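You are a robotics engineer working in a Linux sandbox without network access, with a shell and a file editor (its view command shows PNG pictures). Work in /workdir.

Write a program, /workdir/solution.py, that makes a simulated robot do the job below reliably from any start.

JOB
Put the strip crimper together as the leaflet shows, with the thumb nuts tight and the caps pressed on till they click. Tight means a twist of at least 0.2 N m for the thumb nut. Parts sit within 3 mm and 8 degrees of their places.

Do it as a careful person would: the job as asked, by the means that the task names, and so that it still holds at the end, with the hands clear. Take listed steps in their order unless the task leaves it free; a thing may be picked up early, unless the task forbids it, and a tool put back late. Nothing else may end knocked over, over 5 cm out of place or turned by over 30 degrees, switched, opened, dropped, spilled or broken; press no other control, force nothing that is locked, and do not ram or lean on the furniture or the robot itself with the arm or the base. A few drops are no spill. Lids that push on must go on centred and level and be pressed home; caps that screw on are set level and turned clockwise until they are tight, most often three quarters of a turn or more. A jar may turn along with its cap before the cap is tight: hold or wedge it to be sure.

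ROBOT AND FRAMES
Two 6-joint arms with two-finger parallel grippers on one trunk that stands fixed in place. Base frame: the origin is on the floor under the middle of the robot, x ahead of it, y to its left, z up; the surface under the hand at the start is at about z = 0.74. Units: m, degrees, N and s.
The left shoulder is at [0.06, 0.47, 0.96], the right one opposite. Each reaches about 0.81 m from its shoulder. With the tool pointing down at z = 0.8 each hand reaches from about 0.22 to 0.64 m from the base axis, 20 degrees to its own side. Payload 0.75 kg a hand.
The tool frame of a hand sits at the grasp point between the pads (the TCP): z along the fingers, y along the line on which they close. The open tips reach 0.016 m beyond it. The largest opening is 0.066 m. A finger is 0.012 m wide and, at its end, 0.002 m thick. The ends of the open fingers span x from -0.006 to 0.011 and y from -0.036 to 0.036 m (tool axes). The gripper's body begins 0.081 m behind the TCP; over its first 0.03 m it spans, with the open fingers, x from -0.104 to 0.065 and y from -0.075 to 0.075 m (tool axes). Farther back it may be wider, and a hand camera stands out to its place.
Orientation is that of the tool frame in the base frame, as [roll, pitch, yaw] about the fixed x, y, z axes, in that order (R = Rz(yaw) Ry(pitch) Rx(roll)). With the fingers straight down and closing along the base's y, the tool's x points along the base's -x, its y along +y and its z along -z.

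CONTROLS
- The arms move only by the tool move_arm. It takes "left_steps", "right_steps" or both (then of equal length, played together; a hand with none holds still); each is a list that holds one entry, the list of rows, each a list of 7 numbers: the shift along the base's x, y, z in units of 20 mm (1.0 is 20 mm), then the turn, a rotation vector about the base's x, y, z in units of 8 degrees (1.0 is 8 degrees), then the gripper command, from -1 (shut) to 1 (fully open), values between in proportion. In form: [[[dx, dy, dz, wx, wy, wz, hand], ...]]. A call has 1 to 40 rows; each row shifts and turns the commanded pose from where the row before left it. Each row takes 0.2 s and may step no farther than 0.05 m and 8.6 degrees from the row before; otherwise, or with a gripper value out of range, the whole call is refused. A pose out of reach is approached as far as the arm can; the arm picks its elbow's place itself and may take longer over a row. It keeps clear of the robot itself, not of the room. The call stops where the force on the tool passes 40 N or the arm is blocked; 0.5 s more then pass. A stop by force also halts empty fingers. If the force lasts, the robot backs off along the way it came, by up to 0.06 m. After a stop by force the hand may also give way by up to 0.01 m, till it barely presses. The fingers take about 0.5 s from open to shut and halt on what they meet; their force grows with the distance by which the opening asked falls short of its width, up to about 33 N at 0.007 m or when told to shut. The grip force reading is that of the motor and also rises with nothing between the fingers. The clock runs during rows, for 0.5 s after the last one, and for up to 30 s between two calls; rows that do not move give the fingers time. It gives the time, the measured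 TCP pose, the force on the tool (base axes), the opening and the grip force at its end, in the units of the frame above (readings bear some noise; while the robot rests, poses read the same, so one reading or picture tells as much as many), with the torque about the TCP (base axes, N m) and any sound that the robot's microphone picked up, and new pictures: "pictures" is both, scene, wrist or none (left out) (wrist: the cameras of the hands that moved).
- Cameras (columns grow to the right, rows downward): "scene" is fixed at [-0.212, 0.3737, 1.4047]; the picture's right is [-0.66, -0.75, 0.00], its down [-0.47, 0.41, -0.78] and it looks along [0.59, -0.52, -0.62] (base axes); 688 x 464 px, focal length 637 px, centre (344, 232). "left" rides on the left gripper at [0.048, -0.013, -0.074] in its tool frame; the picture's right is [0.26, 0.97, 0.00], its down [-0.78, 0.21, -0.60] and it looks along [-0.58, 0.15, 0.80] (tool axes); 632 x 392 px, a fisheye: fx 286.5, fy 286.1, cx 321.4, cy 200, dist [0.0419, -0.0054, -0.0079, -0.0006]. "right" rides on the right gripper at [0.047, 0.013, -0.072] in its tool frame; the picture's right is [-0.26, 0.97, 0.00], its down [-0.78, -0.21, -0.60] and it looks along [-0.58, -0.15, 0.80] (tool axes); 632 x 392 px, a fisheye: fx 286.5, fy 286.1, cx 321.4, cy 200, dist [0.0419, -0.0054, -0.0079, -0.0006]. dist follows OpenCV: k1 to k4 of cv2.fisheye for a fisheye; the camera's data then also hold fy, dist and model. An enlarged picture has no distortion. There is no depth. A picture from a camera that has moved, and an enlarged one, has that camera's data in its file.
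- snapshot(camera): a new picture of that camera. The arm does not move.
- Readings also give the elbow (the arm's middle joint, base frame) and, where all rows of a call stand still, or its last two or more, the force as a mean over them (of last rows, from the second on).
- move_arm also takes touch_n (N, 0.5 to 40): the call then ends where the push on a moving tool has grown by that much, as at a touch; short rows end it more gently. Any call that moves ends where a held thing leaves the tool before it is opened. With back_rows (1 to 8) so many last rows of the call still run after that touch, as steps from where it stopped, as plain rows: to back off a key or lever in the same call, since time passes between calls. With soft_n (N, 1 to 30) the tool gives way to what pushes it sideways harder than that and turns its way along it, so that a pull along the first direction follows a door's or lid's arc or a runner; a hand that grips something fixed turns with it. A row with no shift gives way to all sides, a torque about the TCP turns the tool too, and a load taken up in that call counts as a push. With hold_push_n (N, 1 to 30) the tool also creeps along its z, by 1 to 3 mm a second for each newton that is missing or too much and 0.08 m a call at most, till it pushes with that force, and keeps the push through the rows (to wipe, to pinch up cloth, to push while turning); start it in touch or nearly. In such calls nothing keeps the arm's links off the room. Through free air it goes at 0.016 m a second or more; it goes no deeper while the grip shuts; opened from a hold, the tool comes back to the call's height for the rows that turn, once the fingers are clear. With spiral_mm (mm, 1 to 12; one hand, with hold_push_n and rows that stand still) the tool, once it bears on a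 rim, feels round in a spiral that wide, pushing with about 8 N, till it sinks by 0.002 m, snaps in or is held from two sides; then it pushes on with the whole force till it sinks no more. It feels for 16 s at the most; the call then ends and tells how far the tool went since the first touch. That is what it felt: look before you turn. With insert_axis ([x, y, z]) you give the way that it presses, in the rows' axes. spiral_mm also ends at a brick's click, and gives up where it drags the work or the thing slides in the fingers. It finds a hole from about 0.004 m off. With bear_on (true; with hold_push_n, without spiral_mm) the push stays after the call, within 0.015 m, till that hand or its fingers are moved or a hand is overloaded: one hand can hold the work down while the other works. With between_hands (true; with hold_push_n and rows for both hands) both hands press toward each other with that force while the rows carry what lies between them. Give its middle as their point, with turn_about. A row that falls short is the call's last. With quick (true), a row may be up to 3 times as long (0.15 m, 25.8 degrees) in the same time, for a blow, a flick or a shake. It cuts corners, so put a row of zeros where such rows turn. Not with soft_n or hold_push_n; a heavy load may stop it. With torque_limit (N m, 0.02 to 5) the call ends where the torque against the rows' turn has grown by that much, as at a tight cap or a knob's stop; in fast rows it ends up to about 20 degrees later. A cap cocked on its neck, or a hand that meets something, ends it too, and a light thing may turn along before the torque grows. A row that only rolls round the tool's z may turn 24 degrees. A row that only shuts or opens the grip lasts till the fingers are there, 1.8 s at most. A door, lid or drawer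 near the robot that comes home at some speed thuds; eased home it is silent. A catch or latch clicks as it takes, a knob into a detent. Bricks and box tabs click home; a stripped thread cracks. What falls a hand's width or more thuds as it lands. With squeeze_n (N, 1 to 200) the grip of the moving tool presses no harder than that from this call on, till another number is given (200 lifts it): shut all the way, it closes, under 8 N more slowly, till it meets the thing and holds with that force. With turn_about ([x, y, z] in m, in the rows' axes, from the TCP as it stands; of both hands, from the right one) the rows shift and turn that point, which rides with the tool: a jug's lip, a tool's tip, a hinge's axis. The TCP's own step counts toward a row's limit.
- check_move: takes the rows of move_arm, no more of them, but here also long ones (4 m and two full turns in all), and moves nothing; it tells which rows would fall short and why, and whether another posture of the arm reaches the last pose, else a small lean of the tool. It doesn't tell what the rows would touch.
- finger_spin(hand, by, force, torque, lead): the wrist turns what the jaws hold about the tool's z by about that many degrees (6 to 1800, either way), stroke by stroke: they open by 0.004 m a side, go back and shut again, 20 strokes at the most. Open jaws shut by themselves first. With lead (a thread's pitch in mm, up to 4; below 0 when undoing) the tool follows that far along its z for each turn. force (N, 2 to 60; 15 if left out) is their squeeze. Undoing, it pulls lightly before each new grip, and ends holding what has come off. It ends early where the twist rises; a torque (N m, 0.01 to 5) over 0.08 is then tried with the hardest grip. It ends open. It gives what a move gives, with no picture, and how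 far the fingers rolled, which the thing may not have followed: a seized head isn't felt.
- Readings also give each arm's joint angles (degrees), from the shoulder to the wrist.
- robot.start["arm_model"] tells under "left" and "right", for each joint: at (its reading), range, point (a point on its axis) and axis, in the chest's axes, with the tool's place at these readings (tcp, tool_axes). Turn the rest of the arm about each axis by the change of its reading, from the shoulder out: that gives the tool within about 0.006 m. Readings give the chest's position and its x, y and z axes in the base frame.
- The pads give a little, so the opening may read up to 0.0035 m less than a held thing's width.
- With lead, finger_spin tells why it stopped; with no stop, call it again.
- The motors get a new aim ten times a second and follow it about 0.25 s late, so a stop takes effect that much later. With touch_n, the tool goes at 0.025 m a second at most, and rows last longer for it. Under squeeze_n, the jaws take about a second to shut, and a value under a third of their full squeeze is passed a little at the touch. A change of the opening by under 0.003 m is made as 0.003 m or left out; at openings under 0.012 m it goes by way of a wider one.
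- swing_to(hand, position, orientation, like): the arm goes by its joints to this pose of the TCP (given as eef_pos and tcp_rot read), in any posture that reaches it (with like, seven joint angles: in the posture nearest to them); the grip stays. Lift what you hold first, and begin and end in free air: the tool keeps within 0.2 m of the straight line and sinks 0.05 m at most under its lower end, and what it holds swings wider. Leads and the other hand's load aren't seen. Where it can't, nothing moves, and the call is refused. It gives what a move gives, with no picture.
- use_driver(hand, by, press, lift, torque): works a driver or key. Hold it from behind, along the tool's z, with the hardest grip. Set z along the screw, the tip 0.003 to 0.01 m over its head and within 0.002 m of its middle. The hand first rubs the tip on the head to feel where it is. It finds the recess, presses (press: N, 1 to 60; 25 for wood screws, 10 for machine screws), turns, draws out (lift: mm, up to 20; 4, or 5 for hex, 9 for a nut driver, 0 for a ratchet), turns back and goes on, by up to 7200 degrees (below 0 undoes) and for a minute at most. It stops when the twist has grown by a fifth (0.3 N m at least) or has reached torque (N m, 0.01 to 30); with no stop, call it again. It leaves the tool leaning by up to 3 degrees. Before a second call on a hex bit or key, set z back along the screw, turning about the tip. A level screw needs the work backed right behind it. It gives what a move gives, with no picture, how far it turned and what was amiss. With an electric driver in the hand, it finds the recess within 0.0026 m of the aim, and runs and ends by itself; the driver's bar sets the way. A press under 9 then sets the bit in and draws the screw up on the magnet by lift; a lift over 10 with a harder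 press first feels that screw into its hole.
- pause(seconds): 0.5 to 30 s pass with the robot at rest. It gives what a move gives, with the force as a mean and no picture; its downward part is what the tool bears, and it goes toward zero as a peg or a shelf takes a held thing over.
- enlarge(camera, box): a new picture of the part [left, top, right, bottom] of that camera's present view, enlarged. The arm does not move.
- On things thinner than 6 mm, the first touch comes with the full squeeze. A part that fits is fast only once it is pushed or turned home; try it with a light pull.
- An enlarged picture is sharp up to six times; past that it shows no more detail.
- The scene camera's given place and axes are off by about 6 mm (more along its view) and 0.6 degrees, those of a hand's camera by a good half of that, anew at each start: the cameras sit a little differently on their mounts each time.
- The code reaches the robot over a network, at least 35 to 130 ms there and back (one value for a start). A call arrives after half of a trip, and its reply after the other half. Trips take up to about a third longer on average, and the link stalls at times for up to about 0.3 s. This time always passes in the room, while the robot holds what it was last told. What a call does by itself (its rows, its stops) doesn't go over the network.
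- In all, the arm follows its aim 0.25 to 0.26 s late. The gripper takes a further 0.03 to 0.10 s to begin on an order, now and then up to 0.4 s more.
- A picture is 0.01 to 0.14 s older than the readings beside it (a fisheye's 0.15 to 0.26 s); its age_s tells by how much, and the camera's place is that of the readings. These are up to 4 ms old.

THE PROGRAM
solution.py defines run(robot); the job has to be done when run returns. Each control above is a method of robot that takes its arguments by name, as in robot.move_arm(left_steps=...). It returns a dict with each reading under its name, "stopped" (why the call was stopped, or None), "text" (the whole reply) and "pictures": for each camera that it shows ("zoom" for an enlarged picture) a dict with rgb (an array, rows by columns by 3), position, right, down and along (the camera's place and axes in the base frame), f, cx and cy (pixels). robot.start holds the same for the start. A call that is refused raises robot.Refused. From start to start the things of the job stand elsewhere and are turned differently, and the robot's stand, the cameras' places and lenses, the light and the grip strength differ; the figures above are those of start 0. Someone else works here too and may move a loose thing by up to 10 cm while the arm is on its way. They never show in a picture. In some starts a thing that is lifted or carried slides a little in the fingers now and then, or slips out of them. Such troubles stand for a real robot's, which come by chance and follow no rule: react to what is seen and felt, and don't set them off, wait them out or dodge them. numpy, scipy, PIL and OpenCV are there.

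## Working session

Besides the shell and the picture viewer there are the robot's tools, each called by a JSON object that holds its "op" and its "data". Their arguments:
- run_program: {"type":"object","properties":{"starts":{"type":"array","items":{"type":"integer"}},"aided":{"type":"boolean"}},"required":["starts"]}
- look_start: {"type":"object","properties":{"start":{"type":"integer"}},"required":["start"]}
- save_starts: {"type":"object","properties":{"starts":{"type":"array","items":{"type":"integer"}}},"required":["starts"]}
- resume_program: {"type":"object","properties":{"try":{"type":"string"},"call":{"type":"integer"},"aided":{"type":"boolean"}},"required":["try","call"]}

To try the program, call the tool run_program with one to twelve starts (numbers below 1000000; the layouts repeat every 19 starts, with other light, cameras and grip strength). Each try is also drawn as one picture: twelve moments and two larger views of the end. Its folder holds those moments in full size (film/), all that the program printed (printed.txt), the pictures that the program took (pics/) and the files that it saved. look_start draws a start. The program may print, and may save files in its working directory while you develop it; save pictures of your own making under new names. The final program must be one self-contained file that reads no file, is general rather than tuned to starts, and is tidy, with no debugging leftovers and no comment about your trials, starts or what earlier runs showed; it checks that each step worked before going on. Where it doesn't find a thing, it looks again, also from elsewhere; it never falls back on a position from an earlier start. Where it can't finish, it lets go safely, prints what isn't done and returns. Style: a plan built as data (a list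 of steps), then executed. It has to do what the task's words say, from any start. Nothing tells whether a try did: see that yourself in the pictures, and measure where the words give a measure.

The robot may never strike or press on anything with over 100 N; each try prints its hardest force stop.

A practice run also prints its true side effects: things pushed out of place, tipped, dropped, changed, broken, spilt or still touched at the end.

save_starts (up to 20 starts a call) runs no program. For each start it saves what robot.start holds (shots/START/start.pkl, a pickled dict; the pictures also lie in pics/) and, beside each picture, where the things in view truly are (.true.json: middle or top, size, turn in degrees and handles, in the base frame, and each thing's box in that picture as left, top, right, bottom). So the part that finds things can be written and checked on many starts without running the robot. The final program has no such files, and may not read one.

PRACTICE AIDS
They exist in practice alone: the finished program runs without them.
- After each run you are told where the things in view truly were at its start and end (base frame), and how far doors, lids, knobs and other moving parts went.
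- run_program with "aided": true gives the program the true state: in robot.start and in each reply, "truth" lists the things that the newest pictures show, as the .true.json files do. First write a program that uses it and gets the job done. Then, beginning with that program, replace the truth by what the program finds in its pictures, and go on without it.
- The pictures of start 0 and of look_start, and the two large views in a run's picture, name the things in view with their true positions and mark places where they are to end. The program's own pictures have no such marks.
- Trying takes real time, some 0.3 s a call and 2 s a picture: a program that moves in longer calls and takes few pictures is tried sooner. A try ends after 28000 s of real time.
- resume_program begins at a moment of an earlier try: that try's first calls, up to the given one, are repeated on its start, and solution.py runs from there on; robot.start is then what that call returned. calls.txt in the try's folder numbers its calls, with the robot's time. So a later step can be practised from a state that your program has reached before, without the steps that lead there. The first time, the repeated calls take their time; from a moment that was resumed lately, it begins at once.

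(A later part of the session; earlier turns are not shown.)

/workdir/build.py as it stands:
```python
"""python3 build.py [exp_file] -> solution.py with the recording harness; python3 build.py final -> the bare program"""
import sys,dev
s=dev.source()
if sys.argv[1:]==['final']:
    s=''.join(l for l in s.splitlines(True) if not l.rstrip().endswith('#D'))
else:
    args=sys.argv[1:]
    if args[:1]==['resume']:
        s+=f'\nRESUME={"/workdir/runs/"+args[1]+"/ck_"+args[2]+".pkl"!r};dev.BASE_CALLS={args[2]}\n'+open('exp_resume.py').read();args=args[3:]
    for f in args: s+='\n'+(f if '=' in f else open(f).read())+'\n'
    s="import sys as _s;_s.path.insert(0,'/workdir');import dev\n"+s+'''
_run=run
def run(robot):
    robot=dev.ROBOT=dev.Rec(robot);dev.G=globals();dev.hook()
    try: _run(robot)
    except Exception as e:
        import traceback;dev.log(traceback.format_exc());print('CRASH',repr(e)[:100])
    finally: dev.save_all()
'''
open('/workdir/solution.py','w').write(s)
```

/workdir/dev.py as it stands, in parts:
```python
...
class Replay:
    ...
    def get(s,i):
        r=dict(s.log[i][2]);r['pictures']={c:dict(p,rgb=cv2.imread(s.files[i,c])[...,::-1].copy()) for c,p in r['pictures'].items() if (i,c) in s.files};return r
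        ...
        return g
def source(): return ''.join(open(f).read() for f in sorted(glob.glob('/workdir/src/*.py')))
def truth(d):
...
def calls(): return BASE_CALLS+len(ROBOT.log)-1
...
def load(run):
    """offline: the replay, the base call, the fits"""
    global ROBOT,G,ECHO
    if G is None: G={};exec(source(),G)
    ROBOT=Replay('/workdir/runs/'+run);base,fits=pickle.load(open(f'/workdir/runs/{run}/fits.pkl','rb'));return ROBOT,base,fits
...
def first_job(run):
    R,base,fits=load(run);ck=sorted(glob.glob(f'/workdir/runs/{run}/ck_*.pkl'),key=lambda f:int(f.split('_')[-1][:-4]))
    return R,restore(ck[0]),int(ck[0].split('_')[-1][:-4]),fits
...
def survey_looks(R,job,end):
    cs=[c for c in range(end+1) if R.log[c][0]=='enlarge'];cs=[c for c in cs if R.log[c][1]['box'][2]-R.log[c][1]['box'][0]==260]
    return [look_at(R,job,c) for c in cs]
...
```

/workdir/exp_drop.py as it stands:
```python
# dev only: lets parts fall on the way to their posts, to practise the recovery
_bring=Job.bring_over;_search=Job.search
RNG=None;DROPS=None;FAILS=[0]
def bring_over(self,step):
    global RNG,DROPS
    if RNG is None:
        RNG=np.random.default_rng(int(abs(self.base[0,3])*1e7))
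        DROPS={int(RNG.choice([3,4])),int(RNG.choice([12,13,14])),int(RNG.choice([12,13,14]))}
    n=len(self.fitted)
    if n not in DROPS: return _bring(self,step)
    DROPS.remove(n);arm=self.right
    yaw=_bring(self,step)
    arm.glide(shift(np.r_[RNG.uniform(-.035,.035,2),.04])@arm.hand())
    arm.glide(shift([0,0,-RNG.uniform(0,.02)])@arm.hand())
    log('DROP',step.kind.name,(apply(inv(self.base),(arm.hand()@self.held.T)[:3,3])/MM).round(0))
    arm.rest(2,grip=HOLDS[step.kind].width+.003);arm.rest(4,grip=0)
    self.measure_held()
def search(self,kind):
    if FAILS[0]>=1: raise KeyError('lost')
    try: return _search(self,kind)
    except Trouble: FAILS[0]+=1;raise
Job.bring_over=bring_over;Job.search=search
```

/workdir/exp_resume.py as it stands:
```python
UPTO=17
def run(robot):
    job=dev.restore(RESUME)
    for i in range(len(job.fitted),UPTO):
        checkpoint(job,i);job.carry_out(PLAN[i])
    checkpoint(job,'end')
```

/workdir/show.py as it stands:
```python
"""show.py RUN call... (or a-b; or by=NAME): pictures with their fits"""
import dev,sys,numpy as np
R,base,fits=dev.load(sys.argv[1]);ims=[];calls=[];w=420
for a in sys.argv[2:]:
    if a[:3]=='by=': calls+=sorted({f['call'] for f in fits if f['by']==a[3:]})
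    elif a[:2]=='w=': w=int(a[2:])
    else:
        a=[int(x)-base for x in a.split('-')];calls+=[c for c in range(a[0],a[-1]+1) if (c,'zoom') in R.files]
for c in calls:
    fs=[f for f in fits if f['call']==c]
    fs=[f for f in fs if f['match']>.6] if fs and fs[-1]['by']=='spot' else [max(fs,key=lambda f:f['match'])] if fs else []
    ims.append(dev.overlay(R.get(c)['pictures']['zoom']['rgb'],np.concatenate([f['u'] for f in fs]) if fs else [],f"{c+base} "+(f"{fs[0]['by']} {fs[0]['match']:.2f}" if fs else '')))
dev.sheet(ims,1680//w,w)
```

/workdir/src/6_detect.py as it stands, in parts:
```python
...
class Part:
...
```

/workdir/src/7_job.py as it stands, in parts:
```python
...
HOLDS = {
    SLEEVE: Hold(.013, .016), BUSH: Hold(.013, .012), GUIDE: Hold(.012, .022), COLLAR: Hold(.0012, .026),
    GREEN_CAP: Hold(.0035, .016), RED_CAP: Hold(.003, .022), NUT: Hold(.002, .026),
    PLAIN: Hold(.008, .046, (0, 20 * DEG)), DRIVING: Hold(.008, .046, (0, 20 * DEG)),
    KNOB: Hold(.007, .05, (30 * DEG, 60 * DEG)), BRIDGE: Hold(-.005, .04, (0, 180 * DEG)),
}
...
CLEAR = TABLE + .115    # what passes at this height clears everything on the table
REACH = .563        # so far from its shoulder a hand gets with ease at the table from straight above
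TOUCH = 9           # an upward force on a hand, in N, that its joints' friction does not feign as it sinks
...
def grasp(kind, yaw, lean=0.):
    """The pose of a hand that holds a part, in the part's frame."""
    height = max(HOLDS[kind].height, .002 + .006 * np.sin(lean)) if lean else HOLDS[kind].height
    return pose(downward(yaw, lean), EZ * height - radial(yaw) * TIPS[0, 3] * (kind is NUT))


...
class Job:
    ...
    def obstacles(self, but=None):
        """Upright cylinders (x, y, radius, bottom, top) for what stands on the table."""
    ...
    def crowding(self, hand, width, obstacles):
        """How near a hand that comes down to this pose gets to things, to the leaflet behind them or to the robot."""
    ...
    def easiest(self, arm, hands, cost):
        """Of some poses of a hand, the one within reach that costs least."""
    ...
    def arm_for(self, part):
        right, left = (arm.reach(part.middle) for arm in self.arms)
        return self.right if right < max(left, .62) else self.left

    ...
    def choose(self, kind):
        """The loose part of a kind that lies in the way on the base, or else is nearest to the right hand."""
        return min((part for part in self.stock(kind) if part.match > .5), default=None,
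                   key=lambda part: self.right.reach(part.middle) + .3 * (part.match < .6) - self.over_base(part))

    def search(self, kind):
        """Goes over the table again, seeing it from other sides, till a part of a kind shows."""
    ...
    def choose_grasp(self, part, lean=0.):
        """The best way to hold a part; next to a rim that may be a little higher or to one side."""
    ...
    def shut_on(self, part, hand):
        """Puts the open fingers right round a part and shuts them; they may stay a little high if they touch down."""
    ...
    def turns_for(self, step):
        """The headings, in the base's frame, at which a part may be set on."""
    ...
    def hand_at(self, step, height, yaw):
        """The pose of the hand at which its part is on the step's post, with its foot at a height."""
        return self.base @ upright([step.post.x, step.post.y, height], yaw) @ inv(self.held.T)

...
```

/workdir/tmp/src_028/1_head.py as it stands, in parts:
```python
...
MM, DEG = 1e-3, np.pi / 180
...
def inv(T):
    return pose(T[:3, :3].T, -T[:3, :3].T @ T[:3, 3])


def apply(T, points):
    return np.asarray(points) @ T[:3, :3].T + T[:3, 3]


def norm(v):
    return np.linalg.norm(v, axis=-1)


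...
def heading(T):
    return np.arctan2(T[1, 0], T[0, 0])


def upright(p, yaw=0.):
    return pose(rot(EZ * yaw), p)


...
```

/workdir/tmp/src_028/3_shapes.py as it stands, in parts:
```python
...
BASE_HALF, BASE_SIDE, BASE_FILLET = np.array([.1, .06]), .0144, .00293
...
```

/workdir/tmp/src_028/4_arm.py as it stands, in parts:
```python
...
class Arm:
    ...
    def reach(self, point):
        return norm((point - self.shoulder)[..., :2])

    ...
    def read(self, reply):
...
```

```bash
cd /workdir && sed -i "s#glob.glob('/workdir/src/\*.py')#glob.glob(os.environ.get('SRC','/workdir/src')+'/*.py')#" dev.py && cat > tmp/chk18.py <<'EOF'
"""headings chosen for picks and seats on all layouts -> pickle"""
import sys,pickle;sys.path.insert(0,'/workdir')
import dev,numpy as np,time
dev.ECHO=0;out={}
for n,run in enumerate(dev.RUNS):
    R,job,end,fits=dev.first_job(run);G=dev.G;DEG=G['DEG'];globals().update({k:G[k] for k in 'inv upright HOLDS CLEAR REACH Part Trouble heading apply norm BASE_HALF grasp'.split()})
    for a in job.arms: a.limits[0,4]=8*DEG
    looks=dev.survey_looks(R,job,end)[:12]
    job.trays=G['find_trays'](looks,G['TABLE']);job.blocked=[];job.missed={}
    for i,step in enumerate(G['PLAN']):
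        part=job.choose(step.kind)
        if part is not None:
            arm=job.busy=job.arm_for(part)
            try:
                t=time.time();hand=job.choose_grasp(part,G['lean_for'](arm.reach(part.middle)));c0=job.crowding(hand,HOLDS[part.kind].width,job.obstacles(but=part))
                out[n,i,'pick',part.kind.name]=(round(heading(hand)/DEG),round(c0,1),round(time.time()-t,1))
            except Trouble: pass
            job.loose.remove(part)
        arm=job.right;ob=job.obstacles();job.held=Part(step.kind,inv(grasp(step.kind,HOLDS[step.kind].headings[0])))
        cost=lambda hand: job.crowding(hand,HOLDS[step.kind].width,ob)+norm(apply(inv(job.base)@hand,arm.mount[:3,3])[:2]/BASE_HALF)**2
        hand=job.easiest(arm,[job.hand_at(step,step.seat,y) for y in job.turns_for(step)],cost)
        if hand is not None: out[n,i,'seat',step.kind.name]=(round(heading(inv(job.base)@hand)/DEG),round(cost(hand),1),0)
        job.held=None;job.fitted.append(Part(step.kind,upright([step.post.x,step.post.y,step.seat])))
pickle.dump(out,open(sys.argv[1],'wb'))
EOF
(SRC=/workdir/tmp/src_028 python3 tmp/chk18.py tmp/old.pkl &) ; python3 tmp/chk18.py tmp/new.pkl; sleep 3; python3 -c "
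import pickle,collections
a,b=[pickle.load(open(f'/workdir/tmp/{n}.pkl','rb')) for n in('old','new')]
print(len(a),len(b),max(v[2] for v in a.values()),max(v[2] for v in b.values()))
for k in a:
    if k not in b or abs((a[k][0]-b[k][0]+180)%360-180)>15 or b[k][1]>a[k][1]+3: print(k,a[k],b.get(k))
"
```

```text
634 634 0.3 0.6
(0, 3, 'seat', 'bronze collar') (180, np.float64(8.5), 0) (180, np.float64(13.6), 0)
(0, 4, 'seat', 'bronze collar') (180, np.float64(8.1), 0) (180, np.float64(13.2), 0)
(1, 3, 'seat', 'bronze collar') (0, np.float64(8.0), 0) (0, np.float64(13.1), 0)
(1, 4, 'seat', 'bronze collar') (0, np.float64(8.1), 0) (0, np.float64(13.2), 0)
(2, 3, 'seat', 'bronze collar') (-10, np.float64(8.0), 0) (-10, np.float64(13.1), 0)
(3, 3, 'seat', 'bronze collar') (-10, np.float64(8.0), 0) (-10, np.float64(13.1), 0)
(3, 4, 'seat', 'bronze collar') (-150, np.float64(8.4), 0) (-150, np.float64(13.7), 0)
(4, 3, 'seat', 'bronze collar') (-10, np.float64(8.0), 0) (-10, np.float64(13.1), 0)
(4, 4, 'seat', 'bronze collar') (0, np.float64(8.1), 0) (0, np.float64(13.2), 0)
(5, 3, 'seat', 'bronze collar') (-10, np.float64(8.0), 0) (-10, np.float64(13.1), 0)
(5, 4, 'seat', 'bronze collar') (-150, np.float64(8.4), 0) (-150, np.float64(13.6), 0)
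(6, 3, 'seat', 'bronze collar') (-10, np.float64(8.0), 0) (-10, np.float64(13.1), 0)
(6, 4, 'seat', 'bronze collar') (0, np.float64(8.1), 0) (0, np.float64(13.2), 0)
(7, 3, 'seat', 'bronze collar') (10, np.float64(8.1), 0) (10, np.float64(13.1), 0)
(7, 4, 'seat', 'bronze collar') (0, np.float64(8.0), 0) (0, np.float64(13.1), 0)
(8, 3, 'seat', 'bronze collar') (10, np.float64(8.1), 0) (10, np.float64(13.2), 0)
(8, 4, 'seat', 'bronze collar') (0, np.float64(8.1), 0) (0, np.float64(13.2), 0)
(9, 3, 'seat', 'bronze collar') (0, np.float64(8.0), 0) (0, np.float64(13.1), 0)
(9, 4, 'seat', 'bronze collar') (0, np.float64(8.2), 0) (0, np.float64(13.3), 0)
(10, 3, 'seat', 'bronze collar') (180, np.float64(8.5), 0) (180, np.float64(13.6), 0)
(10, 4, 'seat', 'bronze collar') (180, np.float64(8.1), 0) (180, np.float64(13.2), 0)
(11, 3, 'seat', 'bronze collar') (-180, np.float64(8.3), 0) (-180, np.float64(13.4), 0)
(11, 4, 'seat', 'bronze collar') (-180, np.float64(7.9), 0) (-180, np.float64(13.0), 0)
(12, 3, 'seat', 'bronze collar') (180, np.float64(8.3), 0) (180, np.float64(13.4), 0)
(12, 4, 'seat', 'bronze collar') (180, np.float64(8.0), 0) (180, np.float64(13.1), 0)
(13, 3, 'seat', 'bronze collar') (-180, np.float64(8.5), 0) (-180, np.float64(13.6), 0)
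(13, 4, 'seat', 'bronze collar') (-180, np.float64(8.1), 0) (-180, np.float64(13.2), 0)
(14, 3, 'seat', 'bronze collar') (-180, np.float64(8.5), 0) (-180, np.float64(13.6), 0)
(14, 4, 'seat', 'bronze collar') (-180, np.float64(8.1), 0) (-180, np.float64(13.2), 0)
(15, 3, 'seat', 'bronze collar') (-180, np.float64(8.4), 0) (-170, np.float64(13.7), 0)
(15, 4, 'seat', 'bronze collar') (-150, np.float64(8.4), 0) (-180, np.float64(13.1), 0)
(16, 3, 'seat', 'bronze collar') (10, np.float64(8.1), 0) (10, np.float64(13.2), 0)
(16, 4, 'seat', 'bronze collar') (-180, np.float64(8.0), 0) (-180, np.float64(13.1), 0)
(17, 3, 'seat', 'bronze collar') (10, np.float64(8.1), 0) (10, np.float64(13.1), 0)
(17, 4, 'seat', 'bronze collar') (-180, np.float64(8.1), 0) (-180, np.float64(13.2), 0)
(18, 3, 'seat', 'bronze collar') (10, np.float64(8.1), 0) (10, np.float64(13.2), 0)
(18, 4, 'seat', 'bronze collar') (0, np.float64(8.1), 0) (0, np.float64(13.2), 0)
```

```bash
cd /workdir && cat > tmp/chk19.py <<'EOF'
import re,glob,numpy as np,collections
C=collections.Counter();ex=collections.defaultdict(list);allF=collections.defaultdict(list)
for f in sorted(glob.glob('/workdir/runs/02[348]_*/log.txt')):
    L=open(f).read().splitlines()
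    for i,l in enumerate(L):
        m=re.search(r'follow.* F \[(.*?)\]',l)
        if m:
            F=float(m[1].split()[2]);nx=L[i+1].split()[2] if i+1<len(L) and len(L[i+1].split())>2 else ''
            allF[nx].append(F)
            if F>8: ex[nx].append((f.split('/')[-2][4:],l.split()[0],F))
for k,v in allF.items(): print(k,len(v),np.percentile(v,[0,50,99,100]).round(1),len(ex[k]),ex[k][:4])
EOF
python3 tmp/chk19.py
```

```text
follow 10946 [-10.7  -2.6   3.9   5.8] 0 []
base 329 [-7.9 -1.1  4.3  4.8] 0 []
grasp 583 [-5.9 -0.7  2.8  4.7] 0 []
close 859 [0.6 3.7 5.2 5.9] 0 []
place 4087 [-9.5  0.8  4.8  6.7] 0 []
down 3339 [-8.2  1.3  4.9  9.2] 1 [('start242', '1003', 9.2)]
shut 1685 [-10.3  -0.1   1.8   3.1] 0 []
held 1020 [-8.8 -1.2 10.7 15.1] 29 [('start209', '635', 9.1), ('start213', '639', 10.7), ('start217', '970', 12.2), ('start218', '638', 8.2)]
=== 569 [0.6 3.6 4.8 5.1] 0 []
gate 778 [-3.9  3.  11.2 13.2] 36 [('start213', '326', 9.5), ('start213', '578', 8.1), ('start213', '1044', 11.0), ('start217', '238', 10.4)]
seat 375 [-1.4  6.9 12.6 14.7] 125 [('start209', '72', 8.6), ('start209', '258', 8.6), ('start209', '367', 8.9), ('start209', '471', 9.4)]
check 568 [-4.3 -1.   1.   1.5] 0 []
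spot 280 [-3.  -0.5  1.7  2.6] 0 []
set 265 [ 2.   6.4 12.9 14.4] 66 [('start209', '493', 8.2), ('start211', '465', 9.1), ('start211', '844', 13.7), ('start211', '1028', 10.4)]
gone 233 [-4.9  0.3  2.8  3.1] 0 []
 36 [-6.3  0.1  3.1  3.7] 0 []
haul 3 [-0.1  0.5  3.2  3.3] 0 []
far 10 [-8.  -7.8 -5.1 -5. ] 0 []
TROUBLE 29 [-8.7 -3.3  3.1  3.7] 0 []
held? 1 [-2.2 -2.2 -2.2 -2.2] 0 []
```

```bash
cd /workdir && cat > exp_cut.py <<'EOF'
# dev only: ends a try that keeps searching
_search=Job.search;SEARCHES=[0]
def search(self,kind):
    if SEARCHES[0]>200: raise KeyError('lost')
    before=dev.calls()
    try: return _search(self,kind)
    finally: SEARCHES[0]+=dev.calls()-before
Job.search=search
EOF
python3 build.py exp_cut.py
```

```text
(no output)
```

{"op": "run_program", "data": {"starts": [400,401,402,403,404,405,406,407,408,409,410,411]}}

```text
start 400: the program ran to its end; ended at 1577 s after 1288 calls; force stops 0; side effects: none; picture: runs/030_start400/film.png
truly, at the start (base frame, m): crimper base middle [0.381, -0.162, 0.784], turned -135.0 degrees; steel bush middle [0.502, 0.034, 0.761], turned -89.0 degrees; bronze collar middle [0.352, 0.032, 0.748], turned -89.0 degrees; spacer sleeve middle [0.316, 0.199, 0.761], turned -167.0 degrees; guide roller middle [0.311, 0.129, 0.759], turned 145.0 degrees; bronze collar middle [0.355, -0.345, 0.748], turned -90.0 degrees; spacer sleeve middle [0.355, -0.397, 0.761], turned -90.0 degrees; guide roller middle [0.32, -0.526, 0.759], turned -74.0 degrees; plain fluted roller middle [0.427, 0.043, 0.756], turned -89.0 degrees; driving roller middle [0.422, -0.355, 0.767], turned -90.0 degrees; bridge plate middle [0.51, -0.425, 0.756], turned -90.0 degrees; turning knob middle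 [0.414, -0.445, 0.754], turned -48.0 degrees; guide cap middle [0.388, 0.107, 0.75], turned 68.0 degrees; guide cap middle [0.41, -0.507, 0.75], turned -131.0 degrees; thumb nut middle [0.385, 0.159, 0.751], turned 11.0 degrees; thumb nut middle [0.319, 0.28, 0.747], turned 73.0 degrees
truly, at the end (base frame, m): crimper base middle [0.381, -0.163, 0.784], turned -136.0 degrees; bronze collar middle [0.381, -0.194, 0.76], turned -95.0 degrees; spacer sleeve middle [0.341, -0.233, 0.773], turned 126.0 degrees; guide roller middle [0.338, -0.152, 0.771], turned 159.0 degrees; spacer sleeve middle [0.452, -0.124, 0.773], turned -67.0 degrees; guide roller middle [0.371, -0.12, 0.771], turned 20.0 degrees; plain fluted roller middle [0.411, -0.163, 0.777], turned -135.0 degrees; driving roller middle [0.381, -0.194, 0.788], turned -65.0 degrees; bridge plate middle [0.397, -0.178, 0.793], turned -136.0 degrees; turning knob middle [0.381, -0.194, 0.81], turned -5.0 degrees; guide cap middle [0.338, -0.153, 0.793], turned 82.0 degrees; guide cap middle [0.371, -0.12, 0.793], turned -47.0 degrees; thumb nut middle [0.412, -0.164, 0.804], turned -43.0 degrees; thumb nut middle [0.341, -0.234, 0.804], turned -11.0 degrees; thumb nut middle [0.452, -0.124, 0.804], turned -134.0 degrees; axle cap middle [0.381, -0.194, 0.828], turned 133.0 degrees
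The strip crimper is assembled.

start 401: the program ran to its end; ended at 1576 s after 1301 calls; force stops 0; side effects: none; picture: runs/030_start401/film.png
truly, at the start (base frame, m): crimper base middle [0.486, -0.121, 0.784], turned -22.0 degrees; steel bush middle [0.566, 0.067, 0.761], turned -84.0 degrees; bronze collar middle [0.417, 0.052, 0.748], turned -84.0 degrees; spacer sleeve middle [0.307, 0.207, 0.757], turned -126.0 degrees; guide roller middle [0.484, 0.248, 0.759], turned 102.0 degrees; bronze collar middle [0.405, -0.295, 0.748], turned -90.0 degrees; spacer sleeve middle [0.405, -0.347, 0.761], turned -90.0 degrees; guide roller middle [0.371, -0.517, 0.755], turned -84.0 degrees; plain fluted roller middle [0.49, 0.069, 0.756], turned -84.0 degrees; driving roller middle [0.472, -0.305, 0.767], turned -90.0 degrees; bridge plate middle [0.56, -0.375, 0.756], turned -90.0 degrees; turning knob middle [0.472, -0.385, 0.754], turned -90.0 degrees; guide cap middle [0.463, 0.356, 0.746], turned 178.0 degrees; guide cap middle [0.469, -0.434, 0.75], turned 161.0 degrees; thumb nut middle [0.393, 0.243, 0.751], turned -160.0 degrees; thumb nut middle [0.422, 0.143, 0.751], turned 72.0 degrees
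truly, at the end (base frame, m): crimper base middle [0.435, -0.152, 0.784], turned -20.0 degrees; steel bush middle [0.422, -0.124, 0.773], turned -166.0 degrees; bronze collar middle [0.464, -0.139, 0.76], turned -134.0 degrees; spacer sleeve middle [0.516, -0.159, 0.773], turned 173.0 degrees; guide roller middle [0.444, -0.196, 0.771], turned 31.0 degrees; bronze collar middle [0.423, -0.124, 0.76], turned -131.0 degrees; spacer sleeve middle [0.37, -0.104, 0.773], turned -21.0 degrees; guide roller middle [0.4, -0.18, 0.771], turned -15.0 degrees; plain fluted roller middle [0.423, -0.125, 0.777], turned -150.0 degrees; driving roller middle [0.463, -0.139, 0.788], turned -101.0 degrees; bridge plate middle [0.443, -0.132, 0.793], turned -20.0 degrees; turning knob middle [0.464, -0.139, 0.81], turned -101.0 degrees; guide cap middle [0.444, -0.196, 0.793], turned 48.0 degrees; guide cap middle [0.4, -0.18, 0.793], turned 92.0 degrees; thumb nut middle [0.516, -0.159, 0.804], turned -4.0 degrees; thumb nut middle [0.423, -0.124, 0.804], turned -30.0 degrees
The strip crimper is assembled.

start 402: the program ran to its end; ended at 1509 s after 1206 calls; force stops 0; side effects: none; picture: runs/030_start402/film.png
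truly, at the start (base frame, m): crimper base middle [0.435, -0.255, 0.784], turned -56.0 degrees; steel bush middle [0.555, -0.065, 0.761], turned -90.0 degrees; bronze collar middle [0.405, -0.065, 0.748], turned -90.0 degrees; spacer sleeve middle [0.31, 0.035, 0.757], turned 145.0 degrees; guide roller middle [0.308, 0.079, 0.755], turned -166.0 degrees; bronze collar middle [0.405, -0.445, 0.748], turned -90.0 degrees; spacer sleeve middle [0.405, -0.497, 0.761], turned -90.0 degrees; guide roller middle [0.366, -0.596, 0.759], turned -15.0 degrees; plain fluted roller middle [0.48, -0.055, 0.756], turned -90.0 degrees; driving roller middle [0.472, -0.455, 0.767], turned -90.0 degrees; bridge plate middle [0.56, -0.525, 0.756], turned -90.0 degrees; turning knob middle [0.472, -0.535, 0.754], turned -90.0 degrees; guide cap middle [0.321, 0.18, 0.746], turned 46.0 degrees; guide cap middle [0.381, -0.541, 0.75], turned -36.0 degrees; thumb nut middle [0.419, 0.106, 0.751], turned 176.0 degrees; thumb nut middle [0.419, 0.045, 0.751], turned -7.0 degrees
truly, at the end (base frame, m): crimper base middle [0.434, -0.256, 0.784], turned -56.0 degrees; bronze collar middle [0.464, -0.261, 0.76], turned -158.0 degrees; spacer sleeve middle [0.495, -0.309, 0.773], turned 68.0 degrees; guide roller middle [0.415, -0.296, 0.771], turned 118.0 degrees; spacer sleeve middle [0.408, -0.179, 0.773], turned -7.0 degrees; guide roller middle [0.389, -0.258, 0.771], turned -42.0 degrees; plain fluted roller middle [0.439, -0.226, 0.777], turned -46.0 degrees; driving roller middle [0.464, -0.262, 0.788], turned -136.0 degrees; bridge plate middle [0.452, -0.244, 0.793], turned -56.0 degrees; turning knob middle [0.464, -0.262, 0.81], turned -17.0 degrees; guide cap middle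 [0.415, -0.297, 0.793], turned -90.0 degrees; guide cap middle [0.389, -0.258, 0.793], turned -58.0 degrees; thumb nut middle [0.409, -0.179, 0.804], turned -166.0 degrees; thumb nut middle [0.44, -0.226, 0.804], turned 7.0 degrees; thumb nut middle [0.495, -0.309, 0.804], turned -73.0 degrees; axle cap middle [0.464, -0.262, 0.828], turned -51.0 degrees
The strip crimper is assembled.

start 403: the program ran to its end; ended at 1567 s after 1256 calls; force stops 0; side effects: none; picture: runs/030_start403/film.png
truly, at the start (base frame, m): crimper base middle [0.343, -0.149, 0.784], turned -97.0 degrees; bronze collar middle [0.305, 0.035, 0.748], turned -90.0 degrees; spacer sleeve middle [0.315, 0.158, 0.761], turned 118.0 degrees; guide roller middle [0.318, 0.297, 0.755], turned 144.0 degrees; bronze collar middle [0.305, -0.345, 0.748], turned -90.0 degrees; spacer sleeve middle [0.305, -0.397, 0.761], turned -90.0 degrees; guide roller middle [0.316, -0.503, 0.759], turned 93.0 degrees; plain fluted roller middle [0.38, 0.045, 0.756], turned -90.0 degrees; driving roller middle [0.372, -0.355, 0.767], turned -90.0 degrees; bridge plate middle [0.46, -0.425, 0.756], turned -90.0 degrees; turning knob middle [0.438, -0.586, 0.75], turned 46.0 degrees; guide cap middle [0.397, 0.162, 0.75], turned 150.0 degrees; guide cap middle [0.329, -0.639, 0.746], turned -26.0 degrees; thumb nut middle [0.373, 0.307, 0.747], turned 147.0 degrees; thumb nut middle [0.37, 0.215, 0.751], turned -32.0 degrees; thumb nut middle [0.42, 0.229, 0.751], turned -46.0 degrees
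truly, at the end (base frame, m): crimper base middle [0.342, -0.149, 0.784], turned -96.0 degrees; bronze collar middle [0.362, -0.173, 0.76], turned -77.0 degrees; spacer sleeve middle [0.355, -0.229, 0.773], turned 62.0 degrees; guide roller middle [0.302, -0.168, 0.771], turned -173.0 degrees; bronze collar middle [0.367, -0.13, 0.76], turned -37.0 degrees; spacer sleeve middle [0.373, -0.074, 0.773], turned -47.0 degrees; guide roller middle [0.307, -0.122, 0.771], turned -144.0 degrees; plain fluted roller middle [0.367, -0.13, 0.777], turned 114.0 degrees; driving roller middle [0.362, -0.173, 0.788], turned -37.0 degrees; bridge plate middle [0.364, -0.152, 0.793], turned -97.0 degrees; turning knob middle [0.362, -0.173, 0.81], turned -157.0 degrees; guide cap middle [0.302, -0.168, 0.793], turned 172.0 degrees; guide cap middle [0.307, -0.122, 0.793], turned 119.0 degrees; thumb nut middle [0.355, -0.229, 0.804], turned 96.0 degrees; thumb nut middle [0.367, -0.13, 0.804], turned -70.0 degrees; thumb nut middle [0.373, -0.074, 0.804], turned 176.0 degrees
The strip crimper is assembled.

start 404: the program ran to its end; ended at 1445 s after 1185 calls; force stops 0; side effects: none; picture: runs/030_start404/film.png
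truly, at the start (base frame, m): crimper base middle [0.325, -0.247, 0.784], turned -50.0 degrees; steel bush middle [0.455, -0.065, 0.761], turned -90.0 degrees; bronze collar middle [0.305, -0.065, 0.748], turned -90.0 degrees; spacer sleeve middle [0.348, 0.211, 0.757], turned -102.0 degrees; guide roller middle [0.41, 0.195, 0.755], turned 71.0 degrees; bronze collar middle [0.295, -0.441, 0.748], turned -89.0 degrees; spacer sleeve middle [0.296, -0.493, 0.761], turned -89.0 degrees; guide roller middle [0.319, -0.533, 0.759], turned 159.0 degrees; plain fluted roller middle [0.38, -0.055, 0.756], turned -90.0 degrees; driving roller middle [0.362, -0.449, 0.767], turned -89.0 degrees; bridge plate middle [0.451, -0.518, 0.756], turned -89.0 degrees; turning knob middle [0.391, -0.715, 0.75], turned -4.0 degrees; guide cap middle [0.388, 0.006, 0.75], turned -28.0 degrees; guide cap middle [0.408, -0.607, 0.75], turned -150.0 degrees; thumb nut middle [0.348, 0.033, 0.751], turned 112.0 degrees; thumb nut middle [0.373, 0.115, 0.751], turned -54.0 degrees
truly, at the end (base frame, m): crimper base middle [0.32, -0.249, 0.784], turned -48.0 degrees; steel bush middle [0.322, -0.219, 0.773], turned -92.0 degrees; bronze collar middle [0.351, -0.25, 0.76], turned -167.0 degrees; spacer sleeve middle [0.388, -0.292, 0.773], turned 169.0 degrees; guide roller middle [0.308, -0.292, 0.771], turned -17.0 degrees; spacer sleeve middle [0.284, -0.177, 0.773], turned 13.0 degrees; guide roller middle [0.276, -0.257, 0.771], turned 150.0 degrees; plain fluted roller middle [0.321, -0.219, 0.777], turned -37.0 degrees; driving roller middle [0.351, -0.25, 0.788], turned -128.0 degrees; bridge plate middle [0.336, -0.235, 0.793], turned -48.0 degrees; turning knob middle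 [0.351, -0.25, 0.81], turned 52.0 degrees; guide cap middle [0.308, -0.292, 0.793], turned -115.0 degrees; guide cap middle [0.276, -0.257, 0.793], turned -9.0 degrees; thumb nut middle [0.322, -0.218, 0.804], turned 160.0 degrees; thumb nut middle [0.284, -0.177, 0.804], turned -26.0 degrees; thumb nut middle [0.389, -0.292, 0.804], turned 82.0 degrees
The strip crimper is assembled.

start 405: the program ran to its end; ended at 1669 s after 1313 calls; force stops 0; side effects: none; picture: runs/030_start405/film.png
truly, at the start (base frame, m): crimper base middle [0.375, -0.108, 0.784], turned -77.0 degrees; steel bush middle [0.505, 0.085, 0.761], turned -90.0 degrees; bronze collar middle [0.355, 0.085, 0.748], turned -90.0 degrees; spacer sleeve middle [0.36, 0.215, 0.761], turned -60.0 degrees; guide roller middle [0.32, 0.176, 0.759], turned 12.0 degrees; bronze collar middle [0.355, -0.295, 0.748], turned -90.0 degrees; spacer sleeve middle [0.355, -0.347, 0.761], turned -90.0 degrees; guide roller middle [0.342, -0.436, 0.759], turned -105.0 degrees; plain fluted roller middle [0.43, 0.095, 0.756], turned -90.0 degrees; driving roller middle [0.422, -0.305, 0.767], turned -90.0 degrees; bridge plate middle [0.51, -0.375, 0.756], turned -90.0 degrees; turning knob middle [0.442, -0.477, 0.754], turned 9.0 degrees; guide cap middle [0.394, 0.241, 0.75], turned -11.0 degrees; guide cap middle [0.417, -0.419, 0.75], turned -177.0 degrees; thumb nut middle [0.448, 0.245, 0.751], turned 138.0 degrees; thumb nut middle [0.37, 0.347, 0.747], turned -78.0 degrees
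truly, at the end (base frame, m): crimper base middle [0.374, -0.109, 0.784], turned -77.0 degrees; steel bush middle [0.391, -0.082, 0.773], turned -101.0 degrees; bronze collar middle [0.4, -0.125, 0.76], turned -41.0 degrees; spacer sleeve middle [0.412, -0.18, 0.773], turned -178.0 degrees; guide roller middle [0.342, -0.139, 0.771], turned 74.0 degrees; bronze collar middle [0.391, -0.083, 0.76], turned -29.0 degrees; spacer sleeve middle [0.378, -0.028, 0.773], turned -38.0 degrees; guide roller middle [0.331, -0.094, 0.771], turned 6.0 degrees; plain fluted roller middle [0.391, -0.082, 0.777], turned -67.0 degrees; driving roller middle [0.4, -0.125, 0.788], turned -41.0 degrees; bridge plate middle [0.396, -0.104, 0.793], turned -78.0 degrees; turning knob middle [0.4, -0.125, 0.81], turned 81.0 degrees; guide cap middle [0.342, -0.14, 0.793], turned -20.0 degrees; guide cap middle [0.331, -0.094, 0.793], turned -67.0 degrees; thumb nut middle [0.39, -0.082, 0.804], turned 73.0 degrees; thumb nut middle [0.412, -0.18, 0.804], turned 153.0 degrees
The strip crimper is assembled.

start 406: the program ran to its end; ended at 3340 s after 2945 calls; force stops 0; side effects: none; picture: runs/030_start406/film.png
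truly, at the start (base frame, m): crimper base middle [0.381, -0.215, 0.784], turned 157.0 degrees; steel bush middle [0.486, -0.04, 0.761], turned -95.0 degrees; bronze collar middle [0.337, -0.028, 0.748], turned -95.0 degrees; spacer sleeve middle [0.371, 0.049, 0.761], turned 68.0 degrees; guide roller middle [0.445, 0.139, 0.759], turned 75.0 degrees; bronze collar middle [0.347, -0.396, 0.748], turned -90.0 degrees; spacer sleeve middle [0.347, -0.448, 0.761], turned -90.0 degrees; guide roller middle [0.309, -0.483, 0.759], turned -19.0 degrees; plain fluted roller middle [0.412, -0.024, 0.756], turned -95.0 degrees; driving roller middle [0.414, -0.406, 0.767], turned -90.0 degrees; bridge plate middle [0.502, -0.476, 0.756], turned -90.0 degrees; turning knob middle [0.414, -0.486, 0.754], turned -90.0 degrees; guide cap middle [0.431, 0.049, 0.75], turned -122.0 degrees; guide cap middle [0.436, -0.642, 0.746], turned 3.0 degrees; thumb nut middle [0.359, 0.248, 0.747], turned 11.0 degrees; thumb nut middle [0.297, 0.259, 0.747], turned 85.0 degrees
truly, at the end (base frame, m): crimper base middle [0.38, -0.217, 0.784], turned 156.0 degrees; steel bush middle [0.39, -0.246, 0.773], turned -175.0 degrees; bronze collar middle [0.351, -0.228, 0.76], turned -168.0 degrees; spacer sleeve middle [0.299, -0.205, 0.773], turned 24.0 degrees; guide roller middle [0.374, -0.173, 0.771], turned 51.0 degrees; spacer sleeve middle [0.441, -0.269, 0.773], turned -94.0 degrees; guide roller middle [0.416, -0.192, 0.771], turned 28.0 degrees; plain fluted roller middle [0.391, -0.246, 0.777], turned -144.0 degrees; driving roller middle [0.351, -0.228, 0.788], turned -114.0 degrees; bridge plate middle [0.37, -0.237, 0.793], turned 156.0 degrees; turning knob middle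 [0.414, -0.486, 0.754], turned -90.0 degrees; guide cap middle [0.374, -0.173, 0.793], turned -140.0 degrees; guide cap middle [0.417, -0.192, 0.793], turned 69.0 degrees; thumb nut middle [0.442, -0.269, 0.804], turned -113.0 degrees; thumb nut middle [0.323, -0.112, 0.747], turned 98.0 degrees; thumb nut middle [0.39, -0.246, 0.804], turned 86.0 degrees
Stopped: the thumb nut does not get tight. Not done: thumb nut, thumb nut, knob, red cap.

start 407: the program ran to its end; ended at 1423 s after 1160 calls; force stops 0; side effects: none; picture: runs/030_start407/film.png
truly, at the start (base frame, m): crimper base middle [0.378, -0.287, 0.784], turned 165.0 degrees; steel bush middle [0.494, -0.064, 0.761], turned -88.0 degrees; bronze collar middle [0.344, -0.07, 0.748], turned -88.0 degrees; spacer sleeve middle [0.301, -0.007, 0.761], turned -141.0 degrees; guide roller middle [0.384, 0.18, 0.755], turned 90.0 degrees; bronze collar middle [0.355, -0.445, 0.748], turned -90.0 degrees; spacer sleeve middle [0.355, -0.497, 0.761], turned -90.0 degrees; guide roller middle [0.419, -0.52, 0.759], turned 142.0 degrees; plain fluted roller middle [0.419, -0.057, 0.756], turned -88.0 degrees; driving roller middle [0.422, -0.455, 0.767], turned -90.0 degrees; bridge plate middle [0.51, -0.525, 0.756], turned -90.0 degrees; turning knob middle [0.411, -0.734, 0.75], turned 176.0 degrees; guide cap middle [0.328, 0.124, 0.75], turned 16.0 degrees; guide cap middle [0.421, -0.575, 0.75], turned -9.0 degrees; thumb nut middle [0.381, 0.069, 0.751], turned 162.0 degrees; thumb nut middle [0.385, 0.116, 0.751], turned -13.0 degrees
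truly, at the end (base frame, m): crimper base middle [0.377, -0.287, 0.784], turned 165.0 degrees; bronze collar middle [0.351, -0.303, 0.76], turned -153.0 degrees; spacer sleeve middle [0.297, -0.289, 0.773], turned 164.0 degrees; guide roller middle [0.364, -0.245, 0.771], turned 55.0 degrees; spacer sleeve middle [0.447, -0.328, 0.773], turned -84.0 degrees; guide roller middle [0.41, -0.256, 0.771], turned -172.0 degrees; plain fluted roller middle [0.393, -0.313, 0.777], turned -145.0 degrees; driving roller middle [0.351, -0.303, 0.788], turned -94.0 degrees; bridge plate middle [0.372, -0.308, 0.793], turned 165.0 degrees; turning knob middle [0.351, -0.303, 0.81], turned -154.0 degrees; guide cap middle [0.364, -0.244, 0.793], turned 11.0 degrees; guide cap middle [0.41, -0.256, 0.793], turned 48.0 degrees; thumb nut middle [0.393, -0.314, 0.804], turned 54.0 degrees; thumb nut middle [0.296, -0.289, 0.804], turned -111.0 degrees; thumb nut middle [0.447, -0.328, 0.804], turned 2.0 degrees; axle cap middle [0.351, -0.303, 0.828], turned -169.0 degrees
The strip crimper is assembled.

start 408: the program ran to its end; ended at 1542 s after 1311 calls; force stops 0; side effects: none; picture: runs/030_start408/film.png
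truly, at the start (base frame, m): crimper base middle [0.439, -0.228, 0.784], turned -163.0 degrees; steel bush middle [0.494, -0.006, 0.761], turned -86.0 degrees; bronze collar middle [0.344, -0.017, 0.748], turned -86.0 degrees; spacer sleeve middle [0.377, 0.067, 0.761], turned 178.0 degrees; guide roller middle [0.364, 0.139, 0.759], turned 48.0 degrees; bronze collar middle [0.342, -0.383, 0.748], turned -92.0 degrees; spacer sleeve middle [0.34, -0.435, 0.761], turned -92.0 degrees; guide roller middle [0.461, -0.632, 0.755], turned -111.0 degrees; plain fluted roller middle [0.418, -0.002, 0.756], turned -86.0 degrees; driving roller middle [0.408, -0.396, 0.767], turned -92.0 degrees; bridge plate middle [0.493, -0.469, 0.756], turned -92.0 degrees; turning knob middle [0.34, -0.621, 0.75], turned -22.0 degrees; guide cap middle [0.314, 0.177, 0.75], turned -143.0 degrees; guide cap middle [0.352, -0.545, 0.75], turned -92.0 degrees; thumb nut middle [0.309, 0.107, 0.751], turned -137.0 degrees; thumb nut middle [0.429, 0.053, 0.751], turned 27.0 degrees
truly, at the end (base frame, m): crimper base middle [0.44, -0.229, 0.784], turned -163.0 degrees; bronze collar middle [0.425, -0.256, 0.76], turned -120.0 degrees; spacer sleeve middle [0.372, -0.272, 0.773], turned 134.0 degrees; guide roller middle [0.406, -0.199, 0.771], turned 45.0 degrees; bronze collar middle [0.467, -0.243, 0.76], turned -96.0 degrees; spacer sleeve middle [0.521, -0.227, 0.773], turned -77.0 degrees; guide roller middle [0.452, -0.186, 0.771], turned -35.0 degrees; plain fluted roller middle [0.467, -0.243, 0.777], turned -123.0 degrees; driving roller middle [0.425, -0.256, 0.788], turned -94.0 degrees; bridge plate middle [0.446, -0.25, 0.793], turned -163.0 degrees; turning knob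 middle [0.425, -0.256, 0.81], turned 27.0 degrees; guide cap middle [0.406, -0.199, 0.793], turned -147.0 degrees; guide cap middle [0.451, -0.185, 0.793], turned -26.0 degrees; thumb nut middle [0.467, -0.243, 0.804], turned 140.0 degrees; thumb nut middle [0.521, -0.227, 0.804], turned -54.0 degrees; thumb nut middle [0.372, -0.272, 0.804], turned 173.0 degrees
The strip crimper is assembled.

start 409: the program ran to its end; ended at 1778 s after 1235 calls; force stops 0; side effects: none; picture: runs/030_start409/film.png
truly, at the start (base frame, m): crimper base middle [0.445, -0.19, 0.784], turned 17.0 degrees; steel bush middle [0.513, -0.025, 0.761], turned -88.0 degrees; bronze collar middle [0.363, -0.031, 0.748], turned -88.0 degrees; spacer sleeve middle [0.438, 0.071, 0.761], turned -91.0 degrees; guide roller middle [0.291, 0.214, 0.755], turned -83.0 degrees; bronze collar middle [0.365, -0.382, 0.748], turned -90.0 degrees; spacer sleeve middle [0.365, -0.434, 0.761], turned -90.0 degrees; guide roller middle [0.312, -0.669, 0.755], turned -178.0 degrees; plain fluted roller middle [0.438, -0.018, 0.756], turned -88.0 degrees; driving roller middle [0.432, -0.393, 0.767], turned -90.0 degrees; bridge plate middle [0.52, -0.463, 0.756], turned -90.0 degrees; turning knob middle [0.432, -0.473, 0.754], turned -90.0 degrees; guide cap middle [0.319, 0.048, 0.75], turned -45.0 degrees; guide cap middle [0.337, -0.602, 0.746], turned -114.0 degrees; thumb nut middle [0.455, 0.269, 0.747], turned -22.0 degrees; thumb nut middle [0.371, 0.242, 0.747], turned 12.0 degrees
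truly, at the end (base frame, m): crimper base middle [0.444, -0.192, 0.784], turned 18.0 degrees; bronze collar middle [0.458, -0.164, 0.76], turned -111.0 degrees; spacer sleeve middle [0.512, -0.147, 0.773], turned -174.0 degrees; guide roller middle [0.477, -0.221, 0.771], turned 164.0 degrees; bronze collar middle [0.417, -0.178, 0.76], turned -81.0 degrees; spacer sleeve middle [0.363, -0.194, 0.773], turned -33.0 degrees; guide roller middle [0.433, -0.235, 0.771], turned -121.0 degrees; plain fluted roller middle [0.416, -0.177, 0.777], turned -92.0 degrees; driving roller middle [0.458, -0.164, 0.788], turned -62.0 degrees; bridge plate middle [0.437, -0.171, 0.793], turned 18.0 degrees; turning knob middle [0.432, -0.473, 0.754], turned -90.0 degrees; guide cap middle [0.478, -0.221, 0.793], turned -75.0 degrees; guide cap middle [0.433, -0.235, 0.793], turned -47.0 degrees; thumb nut middle [0.272, 0.045, 0.753], turned 80.0 degrees; thumb nut middle [0.416, -0.177, 0.804], turned -56.0 degrees; thumb nut middle [0.363, -0.195, 0.804], turned -169.0 degrees
CRASH KeyError('lost')

start 410: the program ran to its end; ended at 1659 s after 1239 calls; force stops 0; side effects: none; picture: runs/030_start410/film.png
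truly, at the start (base frame, m): crimper base middle [0.422, -0.1, 0.784], turned 64.0 degrees; steel bush middle [0.505, 0.085, 0.761], turned -90.0 degrees; bronze collar middle [0.355, 0.085, 0.748], turned -90.0 degrees; spacer sleeve middle [0.367, 0.352, 0.757], turned -35.0 degrees; guide roller middle [0.317, 0.191, 0.759], turned -114.0 degrees; bronze collar middle [0.318, -0.287, 0.748], turned -89.0 degrees; spacer sleeve middle [0.319, -0.339, 0.761], turned -89.0 degrees; guide roller middle [0.311, -0.455, 0.759], turned -75.0 degrees; plain fluted roller middle [0.43, 0.095, 0.756], turned -90.0 degrees; driving roller middle [0.385, -0.296, 0.767], turned -89.0 degrees; bridge plate middle [0.475, -0.363, 0.756], turned -89.0 degrees; turning knob middle [0.373, -0.422, 0.754], turned -107.0 degrees; guide cap middle [0.425, 0.155, 0.75], turned -120.0 degrees; guide cap middle [0.34, -0.539, 0.746], turned 112.0 degrees; thumb nut middle [0.28, 0.346, 0.747], turned -47.0 degrees; thumb nut middle [0.423, 0.248, 0.751], turned -147.0 degrees
truly, at the end (base frame, m): crimper base middle [0.402, -0.117, 0.784], turned 71.0 degrees; steel bush middle [0.375, -0.131, 0.773], turned -92.0 degrees; bronze collar middle [0.388, -0.09, 0.76], turned -90.0 degrees; spacer sleeve middle [0.407, -0.036, 0.773], turned -55.0 degrees; guide roller middle [0.446, -0.107, 0.771], turned -173.0 degrees; spacer sleeve middle [0.356, -0.184, 0.773], turned -38.0 degrees; guide roller middle [0.431, -0.152, 0.771], turned -75.0 degrees; plain fluted roller middle [0.375, -0.13, 0.777], turned -79.0 degrees; driving roller middle [0.389, -0.09, 0.788], turned -49.0 degrees; bridge plate middle [0.381, -0.111, 0.793], turned 71.0 degrees; turning knob middle [0.389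, -0.089, 0.81], turned 11.0 degrees; guide cap middle [0.446, -0.108, 0.793], turned -160.0 degrees; guide cap middle [0.431, -0.152, 0.793], turned 163.0 degrees; thumb nut middle [0.407, -0.037, 0.804], turned -95.0 degrees; thumb nut middle [0.356, -0.184, 0.804], turned -176.0 degrees; thumb nut middle [0.375, -0.131, 0.804], turned 16.0 degrees
The strip crimper is assembled.

start 411: the program ran to its end; ended at 1413 s after 1106 calls; force stops 0; side effects: none; picture: runs/030_start411/film.png
truly, at the start (base frame, m): crimper base middle [0.495, -0.268, 0.784], turned 9.0 degrees; steel bush middle [0.565, -0.071, 0.761], turned -90.0 degrees; bronze collar middle [0.415, -0.072, 0.748], turned -90.0 degrees; spacer sleeve middle [0.372, 0.095, 0.761], turned -27.0 degrees; guide roller middle [0.42, 0.211, 0.755], turned -156.0 degrees; bronze collar middle [0.406, -0.427, 0.748], turned -93.0 degrees; spacer sleeve middle [0.404, -0.479, 0.761], turned -93.0 degrees; guide roller middle [0.472, -0.507, 0.759], turned 38.0 degrees; plain fluted roller middle [0.49, -0.061, 0.756], turned -90.0 degrees; driving roller middle [0.473, -0.441, 0.767], turned -93.0 degrees; bridge plate middle [0.557, -0.515, 0.756], turned -93.0 degrees; turning knob middle [0.366, -0.685, 0.75], turned 144.0 degrees; guide cap middle [0.321, 0.061, 0.746], turned 172.0 degrees; guide cap middle [0.477, -0.689, 0.746], turned 5.0 degrees; thumb nut middle [0.407, 0.006, 0.751], turned 18.0 degrees; thumb nut middle [0.316, 0.106, 0.747], turned -27.0 degrees
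truly, at the end (base frame, m): crimper base middle [0.493, -0.268, 0.784], turned 8.0 degrees; bronze collar middle [0.512, -0.243, 0.76], turned -131.0 degrees; spacer sleeve middle [0.568, -0.235, 0.773], turned -98.0 degrees; guide roller middle [0.522, -0.302, 0.771], turned 92.0 degrees; spacer sleeve middle [0.413, -0.257, 0.773], turned -34.0 degrees; guide roller middle [0.476, -0.309, 0.771], turned 46.0 degrees; plain fluted roller middle [0.469, -0.25, 0.777], turned -102.0 degrees; driving roller middle [0.512, -0.244, 0.788], turned -71.0 degrees; bridge plate middle [0.49, -0.247, 0.793], turned 8.0 degrees; turning knob middle [0.512, -0.244, 0.81], turned 168.0 degrees; guide cap middle [0.522, -0.303, 0.793], turned 111.0 degrees; guide cap middle [0.476, -0.309, 0.793], turned 24.0 degrees; thumb nut middle [0.469, -0.25, 0.804], turned -27.0 degrees; thumb nut middle [0.413, -0.258, 0.804], turned -97.0 degrees; thumb nut middle [0.567, -0.235, 0.804], turned 42.0 degrees; axle cap middle [0.512, -0.243, 0.828], turned 23.0 degrees
The strip crimper is assembled.
```

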